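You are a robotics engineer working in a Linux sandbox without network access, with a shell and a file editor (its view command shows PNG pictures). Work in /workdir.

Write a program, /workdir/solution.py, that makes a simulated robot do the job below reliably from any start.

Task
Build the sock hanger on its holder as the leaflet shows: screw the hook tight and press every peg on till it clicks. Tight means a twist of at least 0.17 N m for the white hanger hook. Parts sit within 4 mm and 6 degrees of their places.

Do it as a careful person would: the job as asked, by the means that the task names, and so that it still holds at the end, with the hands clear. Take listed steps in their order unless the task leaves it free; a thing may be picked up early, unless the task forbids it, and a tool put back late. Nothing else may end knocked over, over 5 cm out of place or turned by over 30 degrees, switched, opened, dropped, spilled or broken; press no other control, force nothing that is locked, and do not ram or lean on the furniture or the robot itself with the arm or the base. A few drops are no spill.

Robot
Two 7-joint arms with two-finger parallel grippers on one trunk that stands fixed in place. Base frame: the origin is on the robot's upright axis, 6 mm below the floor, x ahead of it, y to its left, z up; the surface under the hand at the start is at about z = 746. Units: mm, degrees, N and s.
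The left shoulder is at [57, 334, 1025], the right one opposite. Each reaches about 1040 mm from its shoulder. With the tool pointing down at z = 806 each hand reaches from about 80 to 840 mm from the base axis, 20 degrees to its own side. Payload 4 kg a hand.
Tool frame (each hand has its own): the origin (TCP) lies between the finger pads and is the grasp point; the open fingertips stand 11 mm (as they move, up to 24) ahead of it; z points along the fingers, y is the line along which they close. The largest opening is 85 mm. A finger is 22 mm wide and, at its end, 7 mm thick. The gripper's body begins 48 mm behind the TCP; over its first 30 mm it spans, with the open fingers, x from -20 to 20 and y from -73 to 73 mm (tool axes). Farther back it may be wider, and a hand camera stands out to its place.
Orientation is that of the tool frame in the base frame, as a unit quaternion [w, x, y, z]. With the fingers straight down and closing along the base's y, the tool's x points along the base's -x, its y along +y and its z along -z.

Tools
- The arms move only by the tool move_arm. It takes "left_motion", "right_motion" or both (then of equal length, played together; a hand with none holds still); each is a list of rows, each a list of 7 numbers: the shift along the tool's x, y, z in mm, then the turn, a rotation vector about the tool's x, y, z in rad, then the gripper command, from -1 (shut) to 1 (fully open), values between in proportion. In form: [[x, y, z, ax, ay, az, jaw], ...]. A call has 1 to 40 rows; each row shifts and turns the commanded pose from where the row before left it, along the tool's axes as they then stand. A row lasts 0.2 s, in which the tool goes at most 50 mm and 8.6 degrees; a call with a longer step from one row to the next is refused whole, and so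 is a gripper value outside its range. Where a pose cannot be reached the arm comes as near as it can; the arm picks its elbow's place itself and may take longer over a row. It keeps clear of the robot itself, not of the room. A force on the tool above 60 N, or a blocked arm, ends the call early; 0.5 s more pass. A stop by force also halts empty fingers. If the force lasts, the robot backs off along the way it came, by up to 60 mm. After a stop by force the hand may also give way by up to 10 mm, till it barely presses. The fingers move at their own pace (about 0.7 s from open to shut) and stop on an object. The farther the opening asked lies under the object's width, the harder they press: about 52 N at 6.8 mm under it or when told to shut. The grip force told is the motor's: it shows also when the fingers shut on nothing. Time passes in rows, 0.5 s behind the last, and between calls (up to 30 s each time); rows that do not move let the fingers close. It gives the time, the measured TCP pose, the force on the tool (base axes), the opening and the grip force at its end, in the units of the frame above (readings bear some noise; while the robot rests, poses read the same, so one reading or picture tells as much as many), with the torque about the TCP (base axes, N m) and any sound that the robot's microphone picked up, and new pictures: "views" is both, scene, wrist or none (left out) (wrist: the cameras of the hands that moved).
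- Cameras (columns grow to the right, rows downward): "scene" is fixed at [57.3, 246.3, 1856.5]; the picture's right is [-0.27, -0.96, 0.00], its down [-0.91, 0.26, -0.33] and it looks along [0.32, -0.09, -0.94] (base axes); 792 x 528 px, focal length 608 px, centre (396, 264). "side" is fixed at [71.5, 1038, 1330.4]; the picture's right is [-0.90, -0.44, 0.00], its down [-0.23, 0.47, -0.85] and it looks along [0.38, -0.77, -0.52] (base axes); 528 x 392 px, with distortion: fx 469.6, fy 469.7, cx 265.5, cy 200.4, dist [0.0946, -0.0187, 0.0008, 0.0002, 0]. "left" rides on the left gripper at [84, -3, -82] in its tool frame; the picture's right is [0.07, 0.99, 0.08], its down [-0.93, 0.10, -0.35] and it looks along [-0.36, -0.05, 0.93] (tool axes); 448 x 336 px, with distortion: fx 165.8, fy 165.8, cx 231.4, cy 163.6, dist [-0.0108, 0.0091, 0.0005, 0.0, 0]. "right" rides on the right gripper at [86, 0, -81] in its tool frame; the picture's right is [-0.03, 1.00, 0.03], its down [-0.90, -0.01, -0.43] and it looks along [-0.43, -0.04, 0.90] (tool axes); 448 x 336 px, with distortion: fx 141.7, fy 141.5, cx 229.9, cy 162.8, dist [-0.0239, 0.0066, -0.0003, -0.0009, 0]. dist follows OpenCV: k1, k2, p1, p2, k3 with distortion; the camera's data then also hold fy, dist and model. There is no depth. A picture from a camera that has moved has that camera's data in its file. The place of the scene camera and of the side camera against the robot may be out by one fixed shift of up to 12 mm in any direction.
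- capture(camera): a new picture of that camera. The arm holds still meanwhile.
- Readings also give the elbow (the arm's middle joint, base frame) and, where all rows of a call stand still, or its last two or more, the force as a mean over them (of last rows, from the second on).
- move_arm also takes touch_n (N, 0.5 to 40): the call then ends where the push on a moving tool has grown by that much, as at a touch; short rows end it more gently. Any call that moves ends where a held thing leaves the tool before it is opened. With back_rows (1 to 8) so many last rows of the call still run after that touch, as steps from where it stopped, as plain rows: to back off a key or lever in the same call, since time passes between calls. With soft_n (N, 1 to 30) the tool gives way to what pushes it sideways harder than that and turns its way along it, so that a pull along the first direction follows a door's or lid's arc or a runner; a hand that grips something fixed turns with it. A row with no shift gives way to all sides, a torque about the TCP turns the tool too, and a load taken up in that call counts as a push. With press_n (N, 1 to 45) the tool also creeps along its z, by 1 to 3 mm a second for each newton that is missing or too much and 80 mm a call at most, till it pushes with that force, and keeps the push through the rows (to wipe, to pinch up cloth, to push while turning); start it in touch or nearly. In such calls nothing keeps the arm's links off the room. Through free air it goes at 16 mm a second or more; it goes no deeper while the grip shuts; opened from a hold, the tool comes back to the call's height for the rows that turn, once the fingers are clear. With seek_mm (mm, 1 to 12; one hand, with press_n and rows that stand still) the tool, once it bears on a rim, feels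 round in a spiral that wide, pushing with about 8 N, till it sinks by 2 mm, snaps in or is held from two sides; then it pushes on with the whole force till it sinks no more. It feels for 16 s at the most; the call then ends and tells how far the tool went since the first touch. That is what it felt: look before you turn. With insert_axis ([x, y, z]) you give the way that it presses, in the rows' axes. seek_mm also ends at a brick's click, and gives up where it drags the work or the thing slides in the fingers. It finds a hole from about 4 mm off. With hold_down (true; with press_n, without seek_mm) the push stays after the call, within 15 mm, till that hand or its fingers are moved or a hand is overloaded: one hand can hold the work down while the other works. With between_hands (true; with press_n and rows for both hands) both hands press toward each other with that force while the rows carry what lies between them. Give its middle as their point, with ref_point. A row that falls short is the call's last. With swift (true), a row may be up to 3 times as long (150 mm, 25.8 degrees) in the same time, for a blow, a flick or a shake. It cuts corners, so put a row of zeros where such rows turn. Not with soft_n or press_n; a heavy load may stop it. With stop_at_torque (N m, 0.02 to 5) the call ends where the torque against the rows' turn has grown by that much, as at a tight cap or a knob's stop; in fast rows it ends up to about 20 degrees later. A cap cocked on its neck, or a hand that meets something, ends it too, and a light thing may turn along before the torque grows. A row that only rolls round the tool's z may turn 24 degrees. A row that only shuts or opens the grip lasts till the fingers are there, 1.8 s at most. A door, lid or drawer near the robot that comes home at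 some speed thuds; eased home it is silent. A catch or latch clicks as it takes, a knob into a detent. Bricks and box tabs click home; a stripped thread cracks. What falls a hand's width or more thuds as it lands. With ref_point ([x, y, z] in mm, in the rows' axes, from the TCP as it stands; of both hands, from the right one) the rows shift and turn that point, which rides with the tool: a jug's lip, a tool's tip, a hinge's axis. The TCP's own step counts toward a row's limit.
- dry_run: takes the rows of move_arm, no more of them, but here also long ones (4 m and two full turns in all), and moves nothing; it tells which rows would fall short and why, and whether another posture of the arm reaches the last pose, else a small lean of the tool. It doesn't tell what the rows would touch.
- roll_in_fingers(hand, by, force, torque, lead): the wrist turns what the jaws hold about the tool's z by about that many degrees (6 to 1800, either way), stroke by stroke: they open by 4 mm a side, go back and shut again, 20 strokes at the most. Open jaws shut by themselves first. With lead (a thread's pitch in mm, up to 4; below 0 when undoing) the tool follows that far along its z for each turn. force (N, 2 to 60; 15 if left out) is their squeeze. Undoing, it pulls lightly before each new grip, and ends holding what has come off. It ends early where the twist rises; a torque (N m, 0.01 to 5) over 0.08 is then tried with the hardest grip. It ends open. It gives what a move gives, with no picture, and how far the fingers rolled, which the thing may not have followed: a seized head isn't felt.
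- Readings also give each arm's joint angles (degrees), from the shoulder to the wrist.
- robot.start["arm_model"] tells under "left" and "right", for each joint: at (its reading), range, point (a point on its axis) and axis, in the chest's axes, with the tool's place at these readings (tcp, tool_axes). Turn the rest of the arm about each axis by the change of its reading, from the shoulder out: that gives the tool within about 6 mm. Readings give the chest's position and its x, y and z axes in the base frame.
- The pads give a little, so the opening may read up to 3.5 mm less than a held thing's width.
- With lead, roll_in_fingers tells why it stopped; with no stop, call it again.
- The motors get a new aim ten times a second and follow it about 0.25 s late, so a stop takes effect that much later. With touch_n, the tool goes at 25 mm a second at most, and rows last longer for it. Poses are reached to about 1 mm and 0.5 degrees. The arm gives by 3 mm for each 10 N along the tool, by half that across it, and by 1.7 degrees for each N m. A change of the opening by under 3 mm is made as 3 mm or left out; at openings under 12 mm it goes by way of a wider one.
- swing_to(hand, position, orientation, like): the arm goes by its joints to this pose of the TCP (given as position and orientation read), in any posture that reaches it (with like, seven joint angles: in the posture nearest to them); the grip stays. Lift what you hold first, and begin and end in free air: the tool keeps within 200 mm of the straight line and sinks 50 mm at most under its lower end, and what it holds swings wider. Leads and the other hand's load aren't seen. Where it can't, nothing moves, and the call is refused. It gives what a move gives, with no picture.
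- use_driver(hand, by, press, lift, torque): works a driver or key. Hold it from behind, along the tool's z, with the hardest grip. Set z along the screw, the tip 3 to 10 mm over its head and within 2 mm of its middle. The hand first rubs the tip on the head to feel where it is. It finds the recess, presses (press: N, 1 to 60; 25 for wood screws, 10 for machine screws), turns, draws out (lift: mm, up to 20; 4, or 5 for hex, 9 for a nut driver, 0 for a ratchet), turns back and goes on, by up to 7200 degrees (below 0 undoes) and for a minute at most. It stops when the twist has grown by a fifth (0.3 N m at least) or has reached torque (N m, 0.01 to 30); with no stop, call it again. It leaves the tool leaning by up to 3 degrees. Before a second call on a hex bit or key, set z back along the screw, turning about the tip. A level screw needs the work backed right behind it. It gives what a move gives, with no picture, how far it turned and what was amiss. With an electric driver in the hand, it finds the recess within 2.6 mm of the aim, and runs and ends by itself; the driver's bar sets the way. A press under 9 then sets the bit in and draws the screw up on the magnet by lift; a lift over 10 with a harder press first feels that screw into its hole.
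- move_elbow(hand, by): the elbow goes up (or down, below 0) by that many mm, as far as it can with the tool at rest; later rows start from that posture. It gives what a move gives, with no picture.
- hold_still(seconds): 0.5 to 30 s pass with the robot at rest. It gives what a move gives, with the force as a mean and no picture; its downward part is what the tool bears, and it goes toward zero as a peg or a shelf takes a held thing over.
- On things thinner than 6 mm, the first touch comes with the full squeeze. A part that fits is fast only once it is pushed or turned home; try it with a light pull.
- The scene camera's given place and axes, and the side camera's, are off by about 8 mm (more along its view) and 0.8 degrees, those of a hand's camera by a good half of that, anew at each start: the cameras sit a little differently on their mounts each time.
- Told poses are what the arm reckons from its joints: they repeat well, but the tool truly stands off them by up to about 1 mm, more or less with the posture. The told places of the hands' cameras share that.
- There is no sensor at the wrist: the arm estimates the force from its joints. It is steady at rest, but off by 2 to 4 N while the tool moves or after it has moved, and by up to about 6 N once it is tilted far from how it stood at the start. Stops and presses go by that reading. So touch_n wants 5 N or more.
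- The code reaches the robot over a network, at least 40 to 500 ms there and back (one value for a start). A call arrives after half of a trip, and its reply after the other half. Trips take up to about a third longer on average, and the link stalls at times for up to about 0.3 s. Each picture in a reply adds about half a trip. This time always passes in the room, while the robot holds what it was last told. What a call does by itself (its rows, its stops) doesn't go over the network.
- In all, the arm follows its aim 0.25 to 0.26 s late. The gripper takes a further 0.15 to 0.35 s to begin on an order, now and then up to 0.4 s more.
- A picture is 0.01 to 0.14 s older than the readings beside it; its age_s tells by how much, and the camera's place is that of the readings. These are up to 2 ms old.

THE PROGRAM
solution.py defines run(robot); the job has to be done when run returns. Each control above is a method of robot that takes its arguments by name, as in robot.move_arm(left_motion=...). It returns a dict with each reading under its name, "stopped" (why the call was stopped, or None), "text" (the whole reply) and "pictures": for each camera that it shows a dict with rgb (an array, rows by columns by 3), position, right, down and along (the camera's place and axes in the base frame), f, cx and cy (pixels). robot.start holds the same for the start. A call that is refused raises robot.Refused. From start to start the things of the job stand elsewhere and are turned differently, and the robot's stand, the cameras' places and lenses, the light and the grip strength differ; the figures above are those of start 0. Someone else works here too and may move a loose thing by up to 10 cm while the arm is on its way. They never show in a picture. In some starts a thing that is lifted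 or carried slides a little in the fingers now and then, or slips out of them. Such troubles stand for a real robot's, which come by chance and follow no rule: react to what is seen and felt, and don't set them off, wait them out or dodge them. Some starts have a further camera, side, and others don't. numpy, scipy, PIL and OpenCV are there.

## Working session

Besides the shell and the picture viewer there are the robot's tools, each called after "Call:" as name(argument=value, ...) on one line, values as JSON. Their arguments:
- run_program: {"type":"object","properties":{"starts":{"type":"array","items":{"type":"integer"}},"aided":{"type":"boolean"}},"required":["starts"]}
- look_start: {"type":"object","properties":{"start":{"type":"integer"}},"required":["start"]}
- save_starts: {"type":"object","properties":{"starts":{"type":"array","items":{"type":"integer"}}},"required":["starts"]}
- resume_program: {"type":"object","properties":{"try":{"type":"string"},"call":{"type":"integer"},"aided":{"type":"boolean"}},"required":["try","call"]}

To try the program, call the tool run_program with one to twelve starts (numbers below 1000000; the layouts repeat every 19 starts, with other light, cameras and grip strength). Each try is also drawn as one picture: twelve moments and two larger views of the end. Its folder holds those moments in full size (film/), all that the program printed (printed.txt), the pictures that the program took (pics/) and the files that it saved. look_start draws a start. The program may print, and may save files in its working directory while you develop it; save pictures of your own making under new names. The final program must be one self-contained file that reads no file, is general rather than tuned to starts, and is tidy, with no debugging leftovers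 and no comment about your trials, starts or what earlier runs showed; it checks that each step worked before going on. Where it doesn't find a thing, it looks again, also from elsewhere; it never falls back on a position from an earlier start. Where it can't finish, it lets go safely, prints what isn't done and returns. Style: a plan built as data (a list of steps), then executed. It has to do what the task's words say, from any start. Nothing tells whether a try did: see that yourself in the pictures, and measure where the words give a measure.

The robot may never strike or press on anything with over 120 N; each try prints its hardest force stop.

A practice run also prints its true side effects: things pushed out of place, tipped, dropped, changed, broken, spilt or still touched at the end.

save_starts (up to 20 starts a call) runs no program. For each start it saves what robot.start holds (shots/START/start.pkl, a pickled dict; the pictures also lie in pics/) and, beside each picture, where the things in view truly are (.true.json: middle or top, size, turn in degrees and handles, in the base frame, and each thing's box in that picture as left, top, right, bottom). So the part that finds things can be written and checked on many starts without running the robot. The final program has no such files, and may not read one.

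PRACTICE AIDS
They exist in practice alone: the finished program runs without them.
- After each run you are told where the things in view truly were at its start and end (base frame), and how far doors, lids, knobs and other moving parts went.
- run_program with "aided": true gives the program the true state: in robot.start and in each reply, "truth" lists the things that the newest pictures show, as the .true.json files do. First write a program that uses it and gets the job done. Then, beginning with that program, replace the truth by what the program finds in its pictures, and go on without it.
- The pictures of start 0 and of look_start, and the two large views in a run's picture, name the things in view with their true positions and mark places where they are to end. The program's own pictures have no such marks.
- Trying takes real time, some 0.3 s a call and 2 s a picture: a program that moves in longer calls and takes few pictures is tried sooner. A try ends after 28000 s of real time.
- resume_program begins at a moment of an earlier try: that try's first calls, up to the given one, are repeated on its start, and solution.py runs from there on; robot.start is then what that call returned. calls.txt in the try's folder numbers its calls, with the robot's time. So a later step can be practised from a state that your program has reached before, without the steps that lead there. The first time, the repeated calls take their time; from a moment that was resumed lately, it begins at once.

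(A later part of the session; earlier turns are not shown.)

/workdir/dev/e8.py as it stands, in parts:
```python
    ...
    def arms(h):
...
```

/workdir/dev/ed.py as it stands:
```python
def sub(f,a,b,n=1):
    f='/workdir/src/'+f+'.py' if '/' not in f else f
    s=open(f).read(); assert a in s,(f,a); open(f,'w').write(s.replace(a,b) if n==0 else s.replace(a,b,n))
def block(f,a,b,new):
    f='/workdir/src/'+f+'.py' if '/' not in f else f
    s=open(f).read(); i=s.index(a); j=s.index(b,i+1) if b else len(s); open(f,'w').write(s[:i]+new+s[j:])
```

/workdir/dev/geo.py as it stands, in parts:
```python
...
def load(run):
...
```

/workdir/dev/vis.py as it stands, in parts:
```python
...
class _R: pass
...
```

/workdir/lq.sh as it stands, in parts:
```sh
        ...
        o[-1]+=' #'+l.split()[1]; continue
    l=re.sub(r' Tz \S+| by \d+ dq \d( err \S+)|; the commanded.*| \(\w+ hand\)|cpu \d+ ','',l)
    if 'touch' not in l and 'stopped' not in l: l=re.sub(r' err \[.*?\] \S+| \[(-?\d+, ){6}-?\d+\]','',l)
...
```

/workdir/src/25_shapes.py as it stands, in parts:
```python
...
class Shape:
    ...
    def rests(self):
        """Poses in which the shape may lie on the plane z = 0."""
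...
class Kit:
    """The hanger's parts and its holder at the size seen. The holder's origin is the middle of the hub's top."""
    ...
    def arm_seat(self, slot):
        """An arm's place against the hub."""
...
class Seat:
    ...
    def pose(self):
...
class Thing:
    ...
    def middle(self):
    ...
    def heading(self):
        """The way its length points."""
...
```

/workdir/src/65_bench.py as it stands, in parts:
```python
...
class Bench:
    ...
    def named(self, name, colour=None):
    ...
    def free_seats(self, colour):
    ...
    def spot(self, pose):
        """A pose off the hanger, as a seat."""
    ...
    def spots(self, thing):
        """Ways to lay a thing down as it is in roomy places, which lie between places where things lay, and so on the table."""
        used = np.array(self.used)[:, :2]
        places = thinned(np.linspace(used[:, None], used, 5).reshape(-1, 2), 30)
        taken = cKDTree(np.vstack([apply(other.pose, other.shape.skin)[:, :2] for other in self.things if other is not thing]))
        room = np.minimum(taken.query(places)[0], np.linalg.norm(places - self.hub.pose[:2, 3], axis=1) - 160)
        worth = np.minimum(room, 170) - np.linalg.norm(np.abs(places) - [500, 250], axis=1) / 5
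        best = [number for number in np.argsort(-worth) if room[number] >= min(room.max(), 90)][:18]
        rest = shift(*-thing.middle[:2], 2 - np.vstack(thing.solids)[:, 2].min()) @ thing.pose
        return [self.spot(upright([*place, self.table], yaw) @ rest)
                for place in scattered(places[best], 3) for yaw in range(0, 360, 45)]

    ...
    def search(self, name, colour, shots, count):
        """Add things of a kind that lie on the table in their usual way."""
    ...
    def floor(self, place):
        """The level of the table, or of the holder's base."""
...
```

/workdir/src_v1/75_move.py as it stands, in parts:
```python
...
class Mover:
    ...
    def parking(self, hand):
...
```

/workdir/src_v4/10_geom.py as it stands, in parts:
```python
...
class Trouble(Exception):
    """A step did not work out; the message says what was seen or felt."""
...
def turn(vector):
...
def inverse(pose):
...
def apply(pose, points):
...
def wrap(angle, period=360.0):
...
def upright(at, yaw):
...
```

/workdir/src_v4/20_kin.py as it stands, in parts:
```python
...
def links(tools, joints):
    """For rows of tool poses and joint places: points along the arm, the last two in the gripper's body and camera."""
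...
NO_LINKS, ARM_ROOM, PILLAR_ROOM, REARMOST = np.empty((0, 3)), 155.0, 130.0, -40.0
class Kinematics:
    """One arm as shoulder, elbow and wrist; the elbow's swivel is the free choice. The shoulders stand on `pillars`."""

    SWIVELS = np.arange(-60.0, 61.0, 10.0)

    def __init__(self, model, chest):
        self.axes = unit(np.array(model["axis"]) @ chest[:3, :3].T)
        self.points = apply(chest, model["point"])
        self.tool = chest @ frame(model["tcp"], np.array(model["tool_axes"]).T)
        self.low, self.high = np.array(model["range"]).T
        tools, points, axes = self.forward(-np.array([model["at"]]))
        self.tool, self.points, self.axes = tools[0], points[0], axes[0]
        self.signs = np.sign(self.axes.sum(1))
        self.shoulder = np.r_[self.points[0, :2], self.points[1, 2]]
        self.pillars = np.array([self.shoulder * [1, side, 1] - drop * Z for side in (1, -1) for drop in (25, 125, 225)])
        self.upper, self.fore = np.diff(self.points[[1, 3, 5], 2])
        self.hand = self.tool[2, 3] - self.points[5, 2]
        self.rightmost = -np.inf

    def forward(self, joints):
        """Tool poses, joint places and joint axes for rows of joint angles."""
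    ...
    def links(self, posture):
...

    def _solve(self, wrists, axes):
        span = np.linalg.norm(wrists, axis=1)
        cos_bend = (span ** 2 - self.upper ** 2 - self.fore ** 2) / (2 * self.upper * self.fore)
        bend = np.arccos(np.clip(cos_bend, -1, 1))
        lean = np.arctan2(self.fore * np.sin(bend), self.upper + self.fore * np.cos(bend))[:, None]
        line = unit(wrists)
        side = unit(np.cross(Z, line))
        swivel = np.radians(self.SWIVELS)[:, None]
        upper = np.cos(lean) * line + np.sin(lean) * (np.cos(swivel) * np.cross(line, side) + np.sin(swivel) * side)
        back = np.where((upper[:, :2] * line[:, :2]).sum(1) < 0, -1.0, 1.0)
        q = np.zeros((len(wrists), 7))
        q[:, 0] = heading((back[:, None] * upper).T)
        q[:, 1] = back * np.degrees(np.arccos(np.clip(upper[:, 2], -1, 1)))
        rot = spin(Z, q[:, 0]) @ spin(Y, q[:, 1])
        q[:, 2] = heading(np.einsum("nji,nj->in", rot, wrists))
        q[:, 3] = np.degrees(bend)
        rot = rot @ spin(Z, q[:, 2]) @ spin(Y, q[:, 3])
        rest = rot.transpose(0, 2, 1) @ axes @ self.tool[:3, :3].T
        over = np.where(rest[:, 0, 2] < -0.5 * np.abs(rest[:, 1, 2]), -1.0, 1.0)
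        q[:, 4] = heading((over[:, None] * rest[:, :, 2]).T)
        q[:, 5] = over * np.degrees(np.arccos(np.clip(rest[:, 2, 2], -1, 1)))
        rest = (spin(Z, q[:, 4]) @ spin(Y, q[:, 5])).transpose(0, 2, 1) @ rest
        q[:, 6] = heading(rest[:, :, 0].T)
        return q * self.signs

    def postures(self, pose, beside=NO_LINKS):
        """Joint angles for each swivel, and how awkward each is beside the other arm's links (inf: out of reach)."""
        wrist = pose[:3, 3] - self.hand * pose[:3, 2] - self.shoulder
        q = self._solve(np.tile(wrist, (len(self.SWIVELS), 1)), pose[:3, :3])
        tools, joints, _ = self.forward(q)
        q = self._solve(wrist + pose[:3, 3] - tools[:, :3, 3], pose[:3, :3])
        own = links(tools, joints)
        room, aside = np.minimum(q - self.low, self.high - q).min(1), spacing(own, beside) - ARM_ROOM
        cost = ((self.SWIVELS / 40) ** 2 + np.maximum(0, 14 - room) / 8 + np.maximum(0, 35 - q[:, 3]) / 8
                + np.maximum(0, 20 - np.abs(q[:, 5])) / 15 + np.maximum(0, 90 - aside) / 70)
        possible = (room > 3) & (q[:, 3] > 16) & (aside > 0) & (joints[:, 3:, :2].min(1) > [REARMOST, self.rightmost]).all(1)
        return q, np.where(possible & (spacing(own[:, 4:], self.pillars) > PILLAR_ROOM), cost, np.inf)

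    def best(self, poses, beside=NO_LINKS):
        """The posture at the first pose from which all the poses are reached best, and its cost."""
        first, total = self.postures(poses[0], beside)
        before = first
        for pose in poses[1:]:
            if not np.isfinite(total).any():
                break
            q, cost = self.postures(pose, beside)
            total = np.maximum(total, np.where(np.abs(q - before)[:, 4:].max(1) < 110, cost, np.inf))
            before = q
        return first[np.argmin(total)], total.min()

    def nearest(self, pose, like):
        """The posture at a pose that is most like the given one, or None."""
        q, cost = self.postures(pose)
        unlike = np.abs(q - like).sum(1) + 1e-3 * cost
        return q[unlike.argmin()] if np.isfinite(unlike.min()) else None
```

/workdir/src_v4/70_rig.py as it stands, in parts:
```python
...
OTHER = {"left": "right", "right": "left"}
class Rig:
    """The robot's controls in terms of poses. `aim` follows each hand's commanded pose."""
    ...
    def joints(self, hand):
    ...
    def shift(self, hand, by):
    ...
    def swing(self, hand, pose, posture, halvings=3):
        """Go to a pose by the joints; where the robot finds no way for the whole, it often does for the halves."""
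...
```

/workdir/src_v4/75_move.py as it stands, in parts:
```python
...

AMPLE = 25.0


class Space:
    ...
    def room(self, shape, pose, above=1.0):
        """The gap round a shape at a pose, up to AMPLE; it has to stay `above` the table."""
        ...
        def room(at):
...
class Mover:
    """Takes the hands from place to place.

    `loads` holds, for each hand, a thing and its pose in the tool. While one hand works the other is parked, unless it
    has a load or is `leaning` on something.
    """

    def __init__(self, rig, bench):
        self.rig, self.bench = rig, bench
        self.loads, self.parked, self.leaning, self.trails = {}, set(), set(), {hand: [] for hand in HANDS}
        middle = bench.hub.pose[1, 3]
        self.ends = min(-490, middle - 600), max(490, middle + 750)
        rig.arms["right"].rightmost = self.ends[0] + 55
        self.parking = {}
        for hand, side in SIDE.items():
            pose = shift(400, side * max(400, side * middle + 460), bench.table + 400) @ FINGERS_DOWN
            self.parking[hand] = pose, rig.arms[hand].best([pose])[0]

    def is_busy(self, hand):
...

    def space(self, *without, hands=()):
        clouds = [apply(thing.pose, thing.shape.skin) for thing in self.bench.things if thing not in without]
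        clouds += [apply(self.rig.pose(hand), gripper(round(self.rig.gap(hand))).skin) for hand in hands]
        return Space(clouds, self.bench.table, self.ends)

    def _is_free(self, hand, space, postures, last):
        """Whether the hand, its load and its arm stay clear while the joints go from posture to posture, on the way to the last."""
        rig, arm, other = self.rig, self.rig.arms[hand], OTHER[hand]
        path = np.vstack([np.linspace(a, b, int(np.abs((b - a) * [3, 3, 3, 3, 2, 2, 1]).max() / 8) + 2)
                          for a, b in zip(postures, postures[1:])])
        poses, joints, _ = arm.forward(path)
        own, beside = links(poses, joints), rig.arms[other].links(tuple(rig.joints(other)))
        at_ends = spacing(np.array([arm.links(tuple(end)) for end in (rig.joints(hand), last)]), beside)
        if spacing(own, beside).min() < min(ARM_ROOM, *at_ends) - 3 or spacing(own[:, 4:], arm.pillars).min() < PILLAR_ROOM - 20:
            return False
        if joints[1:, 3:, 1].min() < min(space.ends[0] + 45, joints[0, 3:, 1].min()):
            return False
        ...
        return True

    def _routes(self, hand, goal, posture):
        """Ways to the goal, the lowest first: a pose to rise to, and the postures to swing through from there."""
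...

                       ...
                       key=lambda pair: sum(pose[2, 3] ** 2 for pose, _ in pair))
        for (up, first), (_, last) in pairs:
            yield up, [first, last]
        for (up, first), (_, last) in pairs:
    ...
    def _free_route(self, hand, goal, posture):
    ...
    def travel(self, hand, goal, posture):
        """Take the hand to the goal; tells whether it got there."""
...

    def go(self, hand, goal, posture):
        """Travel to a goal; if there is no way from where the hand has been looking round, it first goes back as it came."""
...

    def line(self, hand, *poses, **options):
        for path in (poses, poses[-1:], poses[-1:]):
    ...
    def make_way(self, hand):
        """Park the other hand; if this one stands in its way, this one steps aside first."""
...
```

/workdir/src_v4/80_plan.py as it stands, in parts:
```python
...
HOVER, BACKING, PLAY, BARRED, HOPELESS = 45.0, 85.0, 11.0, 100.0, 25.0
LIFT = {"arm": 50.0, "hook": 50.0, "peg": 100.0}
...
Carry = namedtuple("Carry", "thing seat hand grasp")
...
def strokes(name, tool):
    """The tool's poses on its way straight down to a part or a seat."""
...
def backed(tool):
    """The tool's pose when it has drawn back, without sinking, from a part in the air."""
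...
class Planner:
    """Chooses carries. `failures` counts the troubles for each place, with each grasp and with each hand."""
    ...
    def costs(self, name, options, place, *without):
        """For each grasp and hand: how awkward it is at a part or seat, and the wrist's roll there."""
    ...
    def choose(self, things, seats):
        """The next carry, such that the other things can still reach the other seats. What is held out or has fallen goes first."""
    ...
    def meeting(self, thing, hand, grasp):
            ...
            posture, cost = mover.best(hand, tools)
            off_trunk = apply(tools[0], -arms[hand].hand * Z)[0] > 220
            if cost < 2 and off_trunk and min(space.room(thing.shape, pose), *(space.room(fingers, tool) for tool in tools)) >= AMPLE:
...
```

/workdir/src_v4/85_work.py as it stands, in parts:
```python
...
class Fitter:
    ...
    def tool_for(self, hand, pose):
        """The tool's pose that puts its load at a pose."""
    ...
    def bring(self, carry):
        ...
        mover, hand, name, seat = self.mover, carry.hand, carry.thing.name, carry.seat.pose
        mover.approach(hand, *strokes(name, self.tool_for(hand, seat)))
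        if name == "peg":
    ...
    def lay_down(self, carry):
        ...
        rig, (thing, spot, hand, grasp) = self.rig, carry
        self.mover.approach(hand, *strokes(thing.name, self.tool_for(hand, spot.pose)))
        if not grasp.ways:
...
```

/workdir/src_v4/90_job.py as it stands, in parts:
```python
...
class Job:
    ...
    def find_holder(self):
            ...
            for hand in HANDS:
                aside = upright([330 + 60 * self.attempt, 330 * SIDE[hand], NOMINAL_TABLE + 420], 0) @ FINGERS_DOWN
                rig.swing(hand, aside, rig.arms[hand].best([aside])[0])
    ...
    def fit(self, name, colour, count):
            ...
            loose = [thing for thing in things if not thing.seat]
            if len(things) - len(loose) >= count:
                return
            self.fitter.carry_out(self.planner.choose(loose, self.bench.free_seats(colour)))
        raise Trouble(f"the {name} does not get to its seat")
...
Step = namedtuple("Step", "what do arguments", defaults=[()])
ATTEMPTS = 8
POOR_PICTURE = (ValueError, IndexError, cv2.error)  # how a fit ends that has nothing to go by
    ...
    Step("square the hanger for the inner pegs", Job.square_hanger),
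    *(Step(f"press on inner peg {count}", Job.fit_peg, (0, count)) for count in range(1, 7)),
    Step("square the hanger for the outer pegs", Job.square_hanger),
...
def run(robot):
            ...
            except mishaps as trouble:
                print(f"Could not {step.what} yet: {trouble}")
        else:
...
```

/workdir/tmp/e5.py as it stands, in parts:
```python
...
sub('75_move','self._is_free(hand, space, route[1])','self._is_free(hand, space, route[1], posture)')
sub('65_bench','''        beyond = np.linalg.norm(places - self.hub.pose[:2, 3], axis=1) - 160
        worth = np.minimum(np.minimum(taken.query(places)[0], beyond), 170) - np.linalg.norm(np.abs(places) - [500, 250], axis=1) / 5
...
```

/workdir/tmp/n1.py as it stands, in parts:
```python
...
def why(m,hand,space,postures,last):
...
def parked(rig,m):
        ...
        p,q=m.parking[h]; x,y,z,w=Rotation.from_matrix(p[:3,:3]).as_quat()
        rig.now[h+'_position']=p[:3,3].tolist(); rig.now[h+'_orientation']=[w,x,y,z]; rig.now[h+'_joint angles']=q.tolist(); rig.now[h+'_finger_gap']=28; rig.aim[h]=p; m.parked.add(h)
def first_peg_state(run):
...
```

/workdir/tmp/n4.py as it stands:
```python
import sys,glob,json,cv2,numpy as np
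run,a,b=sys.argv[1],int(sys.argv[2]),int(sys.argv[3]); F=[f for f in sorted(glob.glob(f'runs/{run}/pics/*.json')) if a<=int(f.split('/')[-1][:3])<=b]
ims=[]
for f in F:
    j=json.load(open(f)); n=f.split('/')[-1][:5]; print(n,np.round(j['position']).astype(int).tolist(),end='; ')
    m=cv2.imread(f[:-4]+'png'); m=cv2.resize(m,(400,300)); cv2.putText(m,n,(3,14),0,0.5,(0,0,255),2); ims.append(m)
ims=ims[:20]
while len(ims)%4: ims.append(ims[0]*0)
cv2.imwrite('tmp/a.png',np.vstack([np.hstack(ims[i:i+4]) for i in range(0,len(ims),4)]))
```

View /workdir/tmp/a.png

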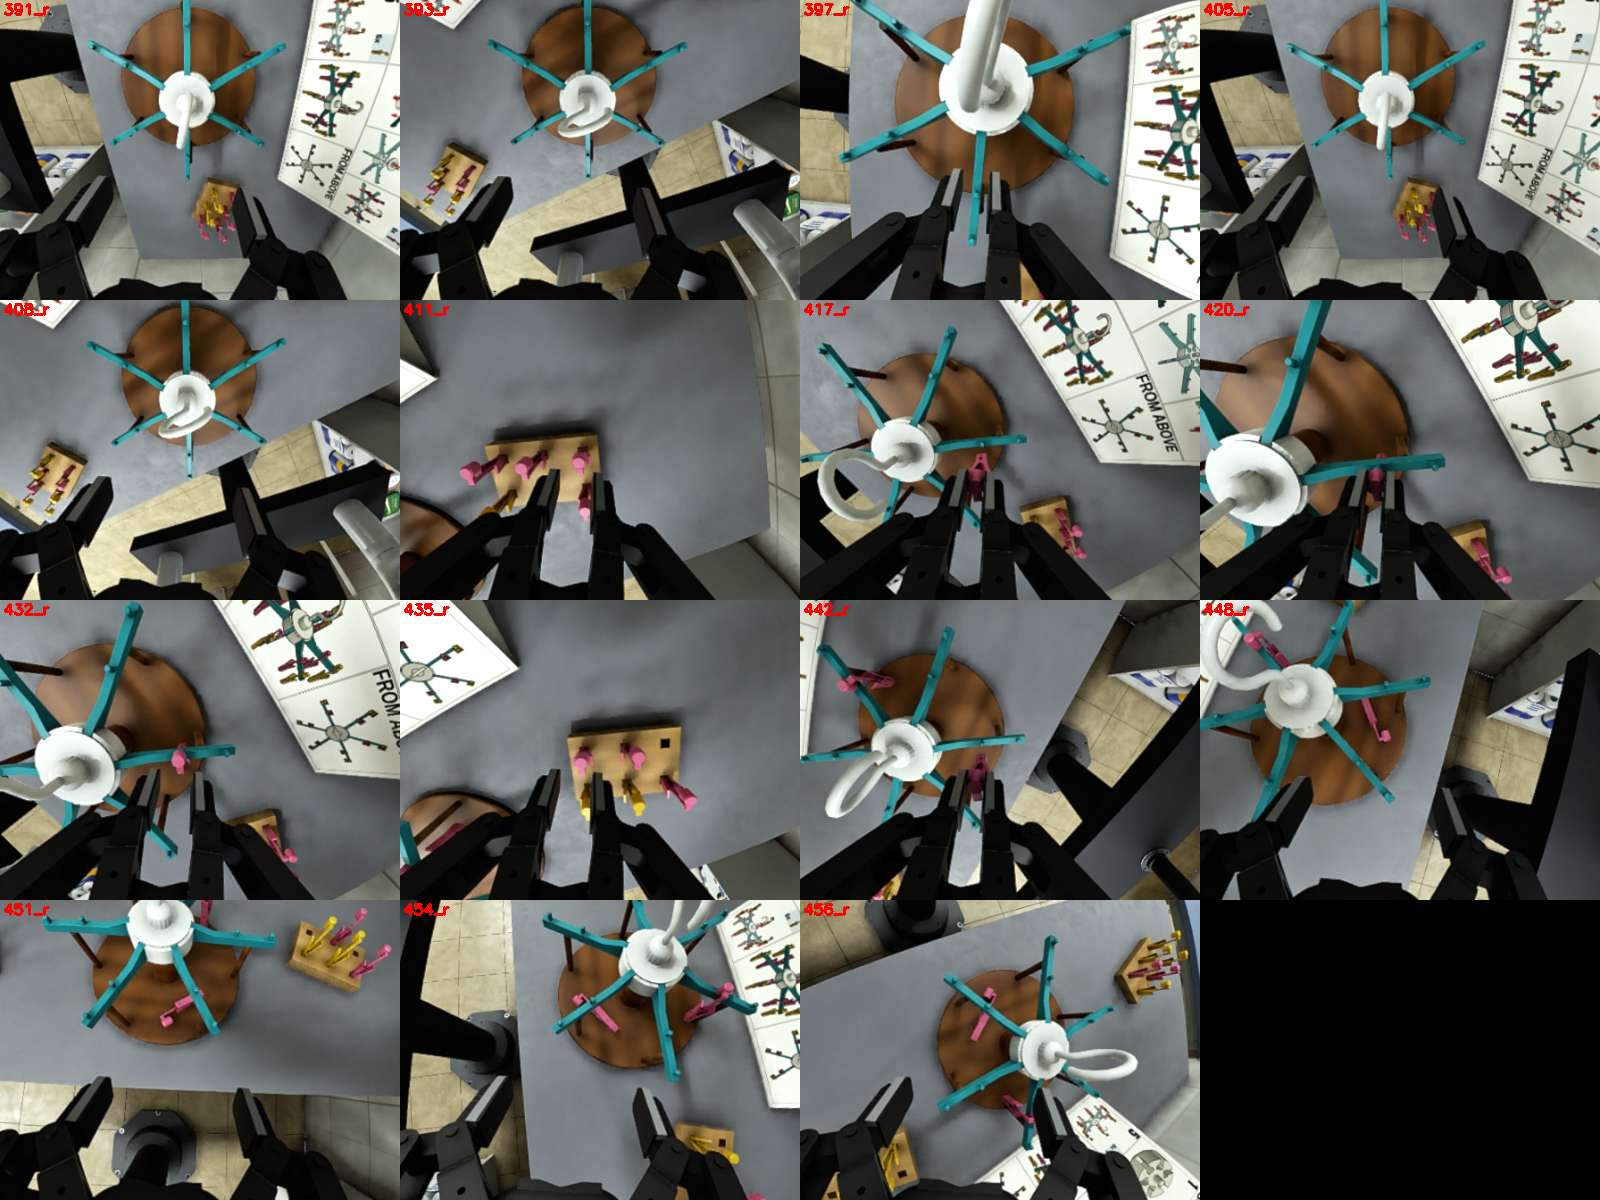

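```bash
cd /workdir && for r in runs/03[5-8]*/out.txt; do s=$(grep "^Could not" $r | grep -v "not where it was seen" | sed -e 's/Could not //' -e 's/ yet:/:/' -e 's/press on //' -e 's/the \(left\|right\) hand was stopped: stopped//' -e 's/; the commanded.*//' -e 's/(\(left\|right\) hand): //' -e 's/the held thing left the tool/LEFT/' | uniq -c | sed 's/^ *1 //;s/^ *//' | cut -c1-60 | tr '\n' '|'); echo "$s" | grep -q "LEFT\|left the\|slipped" && echo "$(echo $r | cut -d/ -f2): $s"; done; python tmp/n4.py 040_start161 395 640
```

```text
035_start81: outer peg 1:  LEFT|
035_start94: outer peg 5:  in row 1 LEFT|outer peg 5:  in row 7 LEFT|
035_start98: inner peg 1:  LEFT|
036_start108: outer peg 1:  in row 7 LEFT|
036_start109: fit arm 2: the arm has left the fingers|fit arm 6:  LEFT|7 fit arm 6: no free way for the left hand|
036_start110: fit arm 3:  LEFT|outer peg 5:  LEFT|
036_start113: fit arm 1:  LEFT|fit arm 6:  in row 11 the force on the tool changed by as mu|outer peg 1:  LEFT|
037_start120: find all parts: not found: 1 hook|fit arm 2: FORCED|set the hook on the hub: FORCED|inner peg 2: FORCED|inner peg 4: FORCED|inner peg 4: no free way for the left hand|outer peg 1: FORCED|outer peg 1: the peg is not seen in the fingers|outer peg 2: not found: 1 peg|outer peg 4: the peg has slipped from the fingers at its sea|outer peg 4: the peg did not come out|
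037_start125: fit arm 5: FORCED|fit arm 5: the arm did not come out|fit arm 5:  the arm was blocked|fit arm 5: the arm holds fast|inner peg 2: FORCED|2 inner peg 2: the peg did not come out|outer peg 1: FORCED|outer peg 1:  LEFT|outer peg 2: FORCED|outer peg 5: FORCED|
037_start129: inner peg 4: FORCED|inner peg 4: the peg has left the fingers|6 inner peg 4: no hand can get at the loose peg|
037_start131: fit arm 4: FORCED|outer peg 1: FORCED|outer peg 2: FORCED|outer peg 3: FORCED|outer peg 3:  LEFT|outer peg 6: FORCED|
038_start134: fit arm 4:  LEFT|inner peg 6: FORCED|outer peg 2: FORCED|outer peg 4: FORCED|outer peg 5: it found no way there; nothing moved|outer peg 6: FORCED|
038_start135: inner peg 1:  in row 7 LEFT|7 inner peg 1: no free way for the right hand|
038_start136: fit arm 1: FORCED|2 fit arm 1: the arm does not get to its seat|fit arm 1: the arm did not come out|fit arm 2: FORCED|fit arm 2: no free way for the right hand|inner peg 1: FORCED|inner peg 3: FORCED|outer peg 1:  LEFT|outer peg 4: FORCED|outer peg 6: FORCED|
038_start137: inner peg 2: FORCED|inner peg 4:  in row 4 LEFT|inner peg 4: the peg did not come out|outer peg 1: FORCED|
396_r [257, 51, 989]; 401_r [357, -473, 959]; 410_r [417, 130, 959]; 413_l [353, 206, 1123]; 443_r [413, 127, 946]; 446_l [350, 206, 1107]; 449_l [562, 124, 985]; 453_r [413, 128, 990]; 459_r [402, -444, 960]; 469_r [255, -142, 1032]; 471_r [312, -174, 1059]; 473_r [346, -292, 1045]; 476_r [454, -239, 1046]; 492_l [554, 328, 1045]; 494_l [436, 352, 1046]; 497_l [385, 237, 1045]; 499_l [481, 167, 1045]; 513_l [361, 462, 974]; 515_l [339, 463, 968]; 517_l [427, 356, 984]; 519_l [443, 304, 967]; 523_l [471, 321, 907]; 530_l [295, 460, 949]; 532_l [375, 456, 978]; 535_l [399, 330, 978]; 537_l [469, 319, 967]; 540_l [479, 250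, 907]; 547_l [478, 249, 962]; 556_l [452, 432, 968]; 558_l [396, 377, 982]; 561_l [381, 254, 968]; 563_l [500, 261, 968]; 566_l [479, 247, 908]; 573_l [478, 247, 962]; 581_l [500, 410, 968]; 583_l [381, 413, 968]; 586_l [399, 292, 981]; 588_l [456, 238, 968]; 591_l [514, 273, 908]; 599_l [479, 423, 967]; 601_l [363, 396, 967]; 604_l [365, 270, 967]; 606_l [480, 246, 967]; 611_r [547, 192, 912]; 618_r [518, -173, 1006]; 621_r [519, -174, 918]; 625_r [521, -174, 949]; 629_r [604, -186, 974]; 638_r [375, -66, 974]; 
```

```bash
cd /workdir && python tmp/n4.py 040_start161 492 588 >/dev/null; for r in 035_start94 037_start125 037_start131; do echo == $r; n=$(grep -n "^Could not.*left the tool" runs/$r/out.txt | tail -1 | cut -d: -f1); sed -n "$((n-9)),$((n-1))p" runs/$r/out.txt | cut -c1-160; done
```

```text
== 035_start94
  1469 move l [577 -63 943] err [0.0, -0.6, 1.4] 0.3 F[-1.5, -2.4, -1.4] Tz 0.13 gap 30.2 
  1469-1474 swing l [603  22 906] by 83 dq 0 err 0.6 gap 30.2 [35, 48, 0, 61, 12, 70, -65] 
  pic 101 hover
 > confirm true[0.5, -0.0, 1.2] -2 t3 [-0.2, 1.0, 0.0, 1.5, -0.1, -0.5] q0.53
  1477 move l [602  22 861] err [0.3, -0.6, -0.2] 0.2 F[0.0, -1.0, 0.6] Tz -0.06 gap 30.2 touch_n=9 
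  1478 move l [603  21 860] err [0.0, 0.0, 0.2] 0.0 F[0.1, -1.0, 0.7] Tz -0.06 gap 19.4 
  1483 move l [604  20 960] err [-0.6, -0.5, 0.5] 0.1 F[-0.9, -2.3, -0.3] Tz -0.09 gap 19.4 touch_n=10 
  1483-1484 swing l [602  24 960] by 1 dq 0 err 0.3 gap 19.4 [34, 42, 0, 61, 11, 71, -64] 
  1486 move l [604  20 884] err [0.3, -0.7, -0.4] 0.0 F[-0.5, -2.0, 0.4] Tz 0.15 gap 0.0 stopped in row 7 (left hand): the held thing heard: thud
== 037_start125
  2280 move l [ 400  522 1146] err [0.0, -0.3, 0.0] 0.2 F[1.1, -1.0, -1.6] Tz 0.14 gap 28.1 
  2280-2288 swing r [ 400 -400 1146] by 140 dq 5 err 0.4 gap 85.0 [-12, 5, 0, 83, 0, 92, 12] 
  2288-2290 swing l [ 670  254 1009] by 36 dq 1 err 0.7 gap 28.1 [9, 37, 2, 62, 1, 71, 11] 
  2290-2293 swing l [ 614 -208  814] by 36 dq 2 err 0.5 gap 28.1 [45, 63, 0, 48, 3, 49, -9] 
  2297 move l [ 598 -208  768] err [0.2, 0.7, 0.3] 0.3 F[1.5, -1.5, -2.8] Tz 0.17 gap 28.1 touch_n=11 
  2298 move l [ 598 -208  768] err [0.0, 0.0, -0.4] 0.1 F[1.6, -1.5, -2.7] Tz 0.18 gap 12.7 
  2303 move l [ 598 -200  826] err [-0.2, -0.7, 0.1] 0.2 F[0.3, -0.3, -1.5] Tz -0.03 gap 12.7 touch_n=11 
  2305 move l [ 598 -201  931] err [1.0, 0.0, 0.6] 0.0 F[0.9, -0.2, -1.5] Tz 0.04 gap 12.7 
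  2305-2307 swing l [586 363 905] by 77 dq 63 err 465.1 gap 0.0 [-13, 29, 0, 99, -24, 41, 67] stopped (left hand): the held thing left the tool; the commanded p
== 037_start131
  1783 move l [430 117 960] err [-0.2, 0.1, 0.1] 0.1 F[-0.8, 0.2, -0.7] Tz 0.01 gap 30.9 
  1785 move l [ 430  117 1065] err [0.4, 0.7, 0.7] 0.1 F[1.6, -1.3, -2.2] Tz 0.22 gap 30.9 
  1785-1795 swing l [546 273 821] by 181 dq 1 err 0.7 gap 30.9 [16, 61, 0, 59, 14, 92, 22] 
  pic 115 hover
 > confirm true[0.7, 0.5, -1.3] 2 t85 [0.9, -0.1, -0.1, -0.3, 0.1, 0.6] q0.90
  1798 move l [547 273 775] err [0.0, -0.3, -0.3] 0.2 F[-0.1, -0.5, -0.7] Tz 0.09 gap 30.9 touch_n=9 
  1800 move l [547 273 775] err [0.1, 0.0, 0.3] 0.0 F[0.0, -0.4, -0.6] Tz 0.08 gap 19.9 
  1805 move l [547 273 875] err [0.1, -0.3, 1.7] 0.0 F[0.1, -0.6, -2.4] Tz 0.01 gap 19.9 touch_n=10 
  1805-1809 swing l [ 461  214 1043] by 102 dq 58 err 112.3 gap 0.0 [-16, 22, 0, 100, -46, 81, 125] stopped (left hand): the held thing left the tool; the comma
```

View /workdir/tmp/a.png

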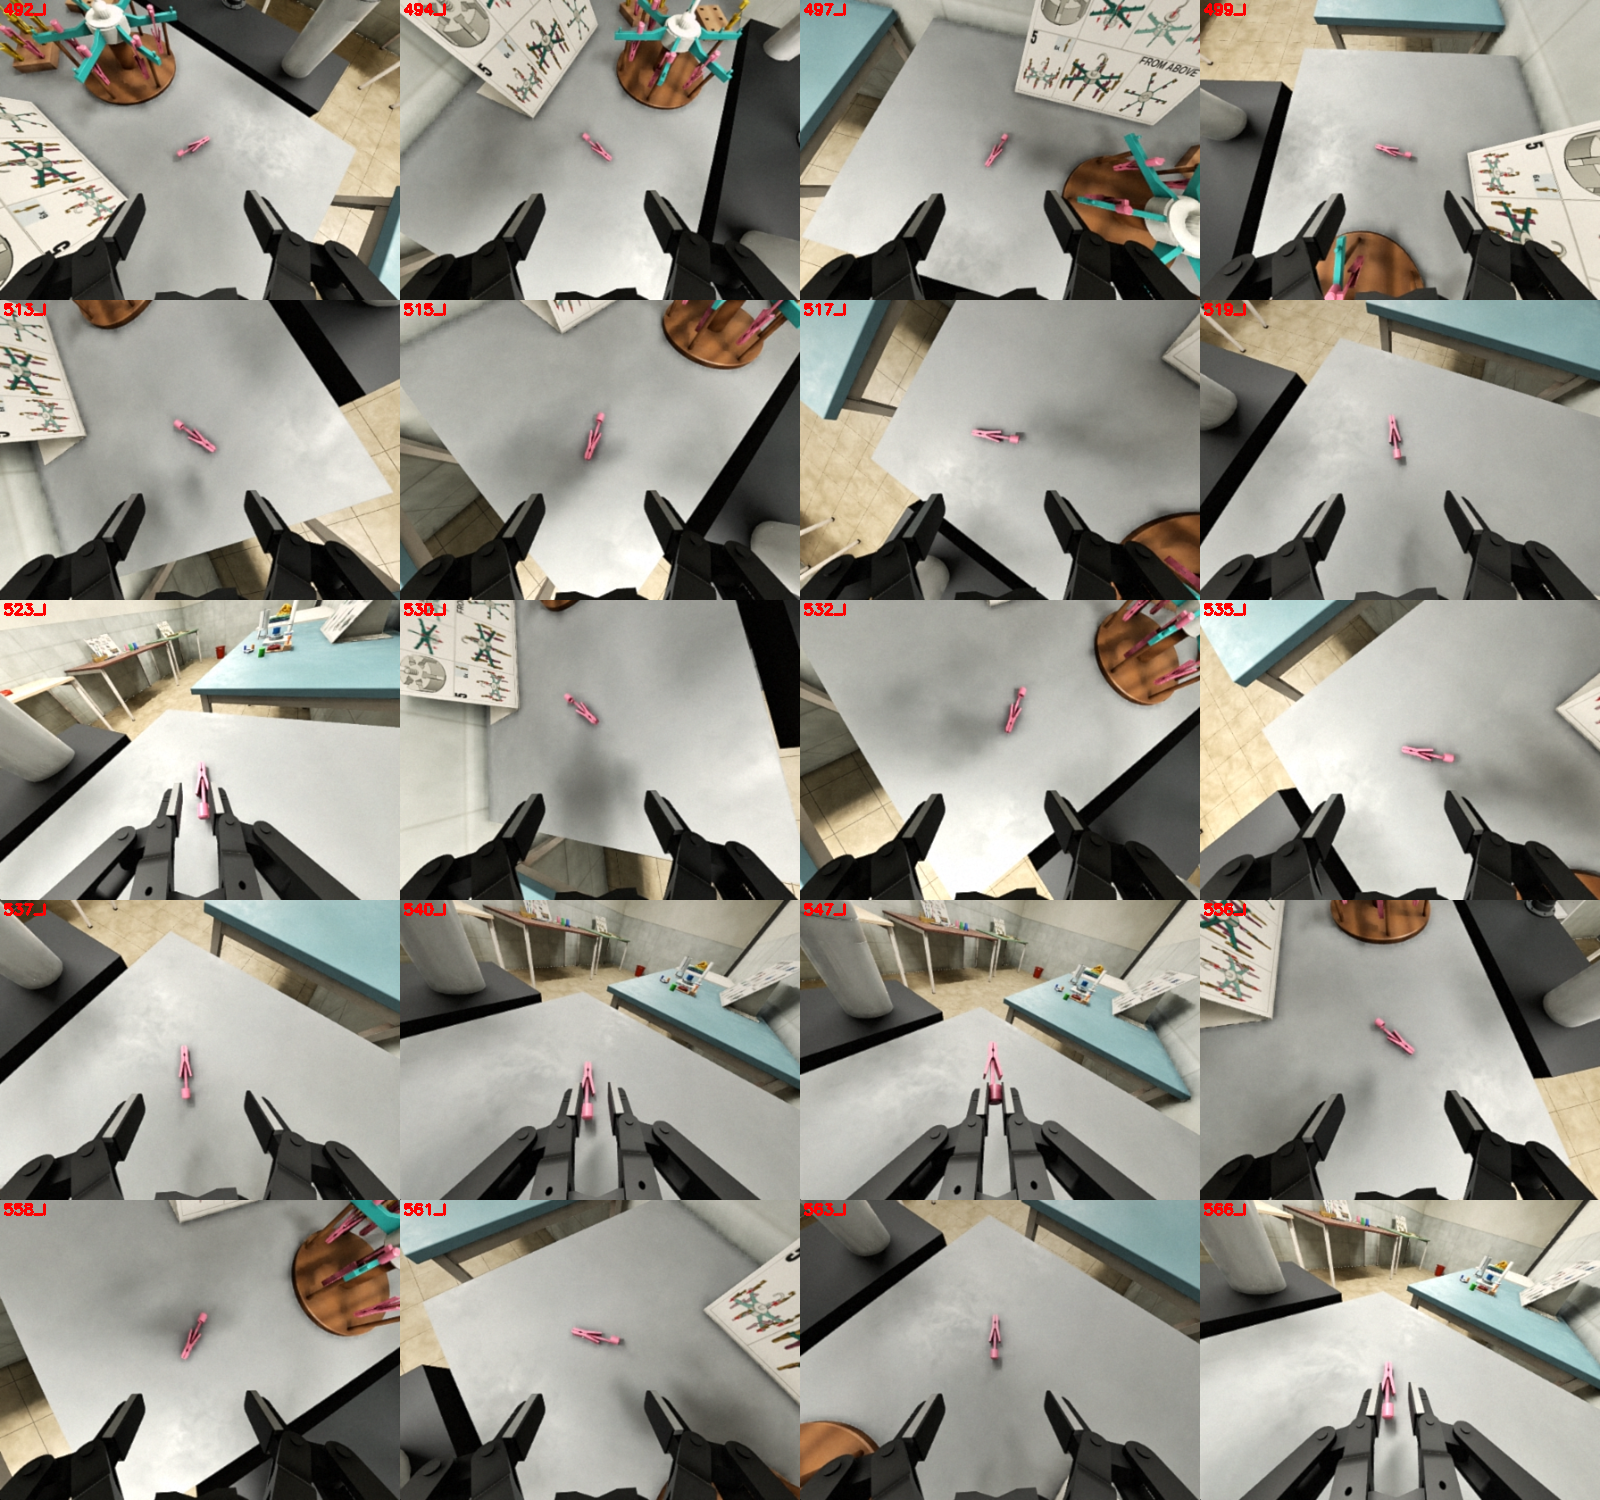

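```bash
cd /workdir && cat > tmp/n5.py <<'E'
__name__='x'; exec(open('tmp/n1.py').read())
def put(rig,h,p,q,gap):
    x,y,z,w=Rotation.from_matrix(p[:3,:3]).as_quat()
    rig.now[h+'_position']=p[:3,3].tolist(); rig.now[h+'_orientation']=[w,x,y,z]; rig.now[h+'_joint angles']=q.tolist(); rig.now[h+'_finger_gap']=gap; rig.aim[h]=p
def leg(m,h,poses,what):
    q,cost=m.best(h,poses)
    if hasattr(m,'routable'): q=m.routable(h,poses)
    r=None if q is None or not np.isfinite(cost) else m._free_route(h,poses[0],q)
    if r is None:
        print('  NO ROUTE',what,h,poses[0][:3,3].round(),poses[0][:3,2],m.rig.joints(h).round(),q is not None and q.round(),round(cost,1))
        if q is not None:
            R=list(m._routes(h,poses[0],q)); sp=m.space(*m.loads.get(h,())[:1],hands=[OTHER[h]])
            for r in (R[len(R)//2-1],R[-1]): print('    ',why(m,h,sp,r[1],q))
        return None
    P=m.rig.arms[h].forward(np.vstack([np.linspace(a,b,12) for a,b in zip(r[1],r[1][1:])]))[0][:,:3,3]
    INFO.append(f'{what}:n{len(r[1])} x{P[:,0].min()-min(P[0,0],P[-1,0]):.0f} z{P[:,2].max()-m.bench.table:.0f}')
    return q
def trial(rig,b,m,t,seats):
    m.loads.clear(); parked(rig,m); P=Planner(m); t0=time.time(); INFO.clear()
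    if QUICK: P.detour=lambda *a:Carry(t,None,None,None)
    c=P.choose([t],seats); h=c.hand
    if not h: return 'none'
    tool=t.pose@c.grasp.pose
    if c.grasp.ways: wi,wo=c.grasp.ways; poses=[wi[0],wi[-1],wo[-1]]; up=wo[-1]
    else: poses=[shift(z=HOVER)@tool,tool]; up=shift(z=LIFT[t.name])@tool
    q=leg(m,h,poses,'pick')
    if q is None: return 'FAIL'
    q2=rig.arms[h].nearest(up,q); put(rig,h,up,q if q2 is None else q2,c.grasp.width); m.loads[h]=t,inverse(c.grasp.pose); m.parked.discard(h)
    goal=c.seat.pose@c.grasp.pose; meet=c.seat.parent is b.stand and c.seat.pose[2,3]>b.hub.pose[2,3]+AMPLE
    q=leg(m,h,[goal,backed(goal)] if meet else strokes(t.name,goal),'meet' if meet else 'put')
    return 'FAIL' if q is None else 'ok '+' '.join(INFO)
INFO=[]; QUICK=sys.argv[1]=='q'; rng=np.random.default_rng(1); res=Counter()
for run in sys.argv[3:]:
    rig,S,b,m=first_peg_state(run); del S; t=b.named('peg','pink')[0]; hub=b.hub.pose[:3,3]
    for k in range(int(sys.argv[2])):
        while True:
            at=hub[:2]+(rng.uniform([-130,-330],[170,400]) if QUICK else rng.uniform(-120,120,2)); rest=t.shape.rests[rng.integers(len(t.shape.rests))]
            t.pose=upright([*at,b.floor(np.r_[at,0])+.5],rng.uniform(0,360))@shift(*-apply(rest,t.shape.middle)[:2])@rest
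            if m.space(t).room(t.shape,t.pose,-1)>0: break
        seats=b.free_seats('pink'); seats=[seats[i] for i in rng.permutation(6)[:rng.integers(1,4)]]
        r=trial(rig,b,m,t,seats); res[r.split()[0]]+=1
        if r=='FAIL' or 'n3' in r or not QUICK: print(run,k,t.middle.round(),r,flush=True)
print(res)
E
export OMP_NUM_THREADS=1; (timeout 400 python tmp/n5.py q 60 035_start104 035_start102 > tmp/o1.txt 2>&1 &); timeout 400 python tmp/n5.py q 60 037_start128 036_start110 > tmp/o2.txt 2>&1; sleep 5; cut -c1-190 tmp/o1.txt tmp/o2.txt | head -70
```

```text
035_start104 36 [471.  48. 754.] ok pick:n2 x-41 z400 put:n3 x-98 z400
  NO ROUTE put right [330.  90. 961.] [ 0.62 -0.41 -0.67] [76. 62.  0. 46. 36. 67. 93.] [  51.   63.  -71.   78.   81.  122. -150.] inf
     n2 z1043,1206 arm 113 pillar 245 (end 396) side 432 ends [25, 25] mid 25
     n3 z1043,1206 arm 135 pillar 245 (end 396) side 95 ends [25, 25] mid 25
035_start102 11 [442. 324. 749.] FAIL
  NO ROUTE put right [609.  84. 987.] [ 0.21 -0.02 -0.98] [ 17.  39.  -0.  69.   4.  61. -16.] [ 41.  51.   0.  39.   9.  82. -47.] 0.0
     n2 z1163,1057 arm 371 pillar 509 (end 509) side 332 ends [25, 25] mid 25
     n3 z1163,1057 arm 371 pillar 444 (end 509) side 95 ends [25, 25] mid 25
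037_start128 28 [ 673. -156.  795.] FAIL
  NO ROUTE put left [290. -98. 981.] [-0.1   0.39 -0.91] [  14.   62.    0.   74.    7.  110. -163.] [ 64.  45.  -0.  55.   4. 103.  11.] 0.0
     n2 z909,1016 arm 261 pillar 300 (end 300) side 360 ends [25, 25] mid -17
     n3 z909,1016 arm 261 pillar 300 (end 300) side 360 ends [25, 25] mid 25
036_start110 5 [316. 308. 759.] FAIL
Counter({'none': 102, 'ok': 16, 'FAIL': 2})
```

```bash
cd /workdir && cat > tmp/e1.py <<'E'
import sys; sys.path.insert(0,'dev')
from ed import *
sub('20_kin','''the elbow's swivel is the free choice. The shoulders stand on `pillars`."""''','''the elbow's swivel is the free choice. `pillars` are the shoulders' and the trunk's."""''')
sub('20_kin','''        self.pillars = np.array([self.shoulder * [1, side, 1] - drop * Z for side in (1, -1) for drop in (25, 125, 225)])
''','''        self.pillars = np.array([self.shoulder * [1, side, 1] - drop * Z for side in (1, -1) for drop in (25, 125, 225)]
                                + [apply(chest, (-75, 0, rise)) for rise in range(-240, 241, 60)])
''')
block('20_kin','    def best(self','    def nearest','''    def ranked(self, poses, beside=NO_LINKS):
        """The postures at the first pose, each with the cost of reaching all the poses from it; the cheapest first."""
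        first, total = self.postures(poses[0], beside)
        before = first
        for pose in poses[1:]:
            if not np.isfinite(total).any():
                break
            q, cost = self.postures(pose, beside)
            total = np.maximum(total, np.where(np.abs(q - before)[:, 4:].max(1) < 110, cost, np.inf))
            before = q
        return sorted(zip(first, total), key=itemgetter(1))

    def best(self, poses, beside=NO_LINKS):
        return self.ranked(poses, beside)[0]

''')
sub('75_move','''    has a load or is `leaning` on something.
''','''    has a load or is `leaning` on something. `balks` are places that a wrist has failed to get to.
''')
sub('75_move','''        middle = bench.hub.pose[1, 3]
''','''        self.balks, middle = [], bench.hub.pose[1, 3]
''')
block('75_move','    def best(self','    def space','''    def ranked(self, hand, poses, alone=False):
        """The postures for the poses beside the other arm, with their costs."""
        other = OTHER[hand]
        posture = self.rig.joints(other) if self.is_busy(other) and not alone else self.parking[other][1]
        return self.rig.arms[hand].ranked(poses, self.rig.arms[other].links(tuple(posture)))

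    def best(self, hand, poses, alone=False):
        (posture, cost), wrist = self.ranked(hand, poses, alone)[0], self.rig.arms[hand].wrist(poses[0])
        return posture, cost + sum(max(0, 15 - np.linalg.norm(wrist - place) / 8) for which, place in self.balks if which == hand)

''')
sub('20_kin','''    def _solve(self''','''    def wrist(self, pose):
        return pose[:3, 3] - self.hand * pose[:3, 2]

    def _solve(self''')
sub('20_kin','wrist = pose[:3, 3] - self.hand * pose[:3, 2] - self.shoulder','wrist = self.wrist(pose) - self.shoulder')
sub('80_plan','apply(tools[0], -arms[hand].hand * Z)[0] > 220','arms[hand].wrist(tools[0])[0] > 220')
sub('75_move','min(ARM_ROOM, *at_ends) - 3 or','min(ARM_ROOM, *at_ends) - 12 or')
sub('75_move','''        for (up, first), (_, last) in pairs:
            yield up, [first, np.r_''','''        for raised, ((up, first), (_, last)) in itertools.product(SHOULDER_RAISES, pairs[::3]):
            yield up, [first, first + raised, last + raised, last]
        for (up, first), (_, last) in pairs:
            yield up, [first, np.r_''')
sub('75_move','AMPLE = 25.0\n','AMPLE = 25.0\nSHOULDER_RAISES = np.outer([-10, -22], np.eye(7)[1])\n')
block('75_move','    def go(self','    def line','''    def go(self, hand, goal, *postures):
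        """Travel to a goal; if there is no way from where the hand has been looking round, it first goes back as it came."""
        def arrives():
            posture = next((posture for posture in postures[:-1] if self._free_route(hand, goal, posture)), postures[-1])
            return self.travel(hand, goal, posture)

        trail = self.trails[hand]
        if not arrives():
            while trail:
                if stopped := self.rig.swing(hand, *trail.pop()):
                    raise Trouble(f"the {hand} hand was stopped: {stopped}")
            if not arrives():
                self.balks.append((hand, self.rig.arms[hand].wrist(goal)))
                raise Trouble(f"no free way for the {hand} hand")
        trail.clear()

    def approach(self, hand, *poses):
        """Go to the first pose, in a posture that suits the others too."""
        self.make_way(hand)
        postures = [posture for posture, cost in self.ranked(hand, poses) if np.isfinite(cost)]
        if not postures:
            raise Trouble(f"the place is out of the {hand} hand's reach")
        self.go(hand, poses[0], *postures[:7])

''')
sub('85_work','mover.approach(hand, *strokes(name, self.tool_for(hand, seat)))','mover.approach(hand, *strokes(name, self.tool_for(hand, seat))[::2])')
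sub('85_work','*strokes(thing.name, self.tool_for(hand, spot.pose)))','*strokes(thing.name, self.tool_for(hand, spot.pose))[::2])')
sub('65_bench','np.abs(places) - [500, 250]','np.abs(places) - [max(500, self.hub.pose[0, 3]), 250]')
sub('90_job','''            if len(things) - len(loose) >= count:
''','''            if len(things) - len(loose) >= count:
                self.mover.balks.clear()
''')
sub('90_job','ATTEMPTS = 8','ATTEMPTS = 12')
sub('90_job','330 + 60 * self.attempt,','330 + 60 * (self.attempt % 6),')
sub('tmp/n5.py',"    if hasattr(m,'routable'): q=m.routable(h,poses)\n","    q=next((q for q,c in m.ranked(h,poses)[:7] if np.isfinite(c) and m._free_route(h,poses[0],q)),q)\n")
sub('tmp/n5.py',"strokes(t.name,goal),'meet'","strokes(t.name,goal)[::2],'meet'")
sub('tmp/n5.py',"t.shape.rests[rng.integers(len(t.shape.rests))]","[r for r in t.shape.rests if abs(r[2,2])<.5]; rest=rest[rng.integers(len(rest))]")
E
python tmp/e1.py; export OMP_NUM_THREADS=1; (timeout 560 python tmp/n5.py d 14 035_start102 035_start90 > tmp/o1.txt 2>&1 &); timeout 560 python tmp/n5.py q 70 037_start128 036_start110 035_start104 > tmp/o2.txt 2>&1; sleep 3; cut -c1-190 tmp/o1.txt tmp/o2.txt | head -70; ls -d runs/03[5-8]* | sed 's/.*_start//' | awk '{printf "%s:%d ", $1, $1%19}'
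```

```text
035_start102 0 [418. 137. 759.] ok pick:n2 x0 z400 put:n2 x0 z200
035_start102 1 [368.  18. 757.] none
035_start102 2 [469.  39. 757.] none
035_start102 3 [323.  59. 759.] ok pick:n2 x0 z400 put:n2 x0 z244
035_start102 4 [438. -28. 762.] none
035_start102 5 [331. 106. 759.] ok pick:n2 x0 z400 meet:n2 x-71 z429
Counter({'none': 190, 'ok': 20})
100:5 101:6 102:7 104:9 81:5 89:13 94:18 95:0 96:1 97:2 98:3 99:4 103:8 105:10 106:11 107:12 108:13 109:14 110:15 111:16 112:17 113:18 114:0 115:1 120:6 121:7 122:8 123:9 124:10 125:11 126:12 127:13 128:14 129:15 130:16 131:17 132:18 133:0 134:1 135:2 136:3 137:4 138:5 139:6 140:7 141:8 142:9 143:10 
```

```bash
cd /workdir && cat > tmp/n6.py <<'E'
exec(open('dev/vis.py').read())
import re
res=[]
for d in sorted(glob.glob('runs/03[678]_*')):
    f=open(d+'/log.pks','rb'); c=pickle.load(f); R=_R(); R.start=c['read']; rig=Rig(R)
    try:
        while 'things' not in c: c=pickle.load(f)
    except EOFError: continue
    hub=c['things'][1][2]; yaw=wrap(heading((hub@Kit(1).arm_seat(0))[:3,0])-30,60); n=turn(yaw*Z)[:3,0]
    last={}; att=0
    for l in open(d+'/out.txt'):
        if l.startswith('STEP'): att=int(re.search(r'(\d+) cpu',l)[1])
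        m=re.search(r'swing\S* ([lr]) .* gap (\S+) (\[.*?\])',l)
        if m:
            h={'l':'left','r':'right'}[m[1]]; q=np.array(eval(m[3]),float); g=float(m[2])
            if h in last and 2<g<22.5 and abs(g-last[h][1])>3 and last[h][1]>g:
                P=rig.arms[h].forward(np.linspace(last[h][0],q,15))[0][:,:3,3]; e=(P-hub[:3,3])@n+185
                res.append((att>0,e.min(),min(e[0],e[-1]),(e<30).mean()))
            last[h]=q,g
A=np.array(res,float)
for a in (0,1):
    B=A[A[:,0]==a]; print(a,len(B),'min edge dist pct',np.percentile(B[:,1],[1,5,10,25,50]),'dip',np.percentile(B[:,1]-B[:,2],[1,5,10,25]),'share of path <30mm',B[:,3].mean())
E
OMP_NUM_THREADS=1 python tmp/n6.py; cut -c1-190 tmp/o1.txt | tail -n +7
```

```text
0 691 min edge dist pct [ -0.85  29.7   48.01  71.73 113.14] dip [-9.42  0.    0.    0.  ] share of path <30mm 0.006078147612156294
1 259 min edge dist pct [-36.91  -7.73  16.96  67.75 127.75] dip [-55.17 -14.63  -3.78   0.  ] share of path <30mm 0.048391248391248386
```

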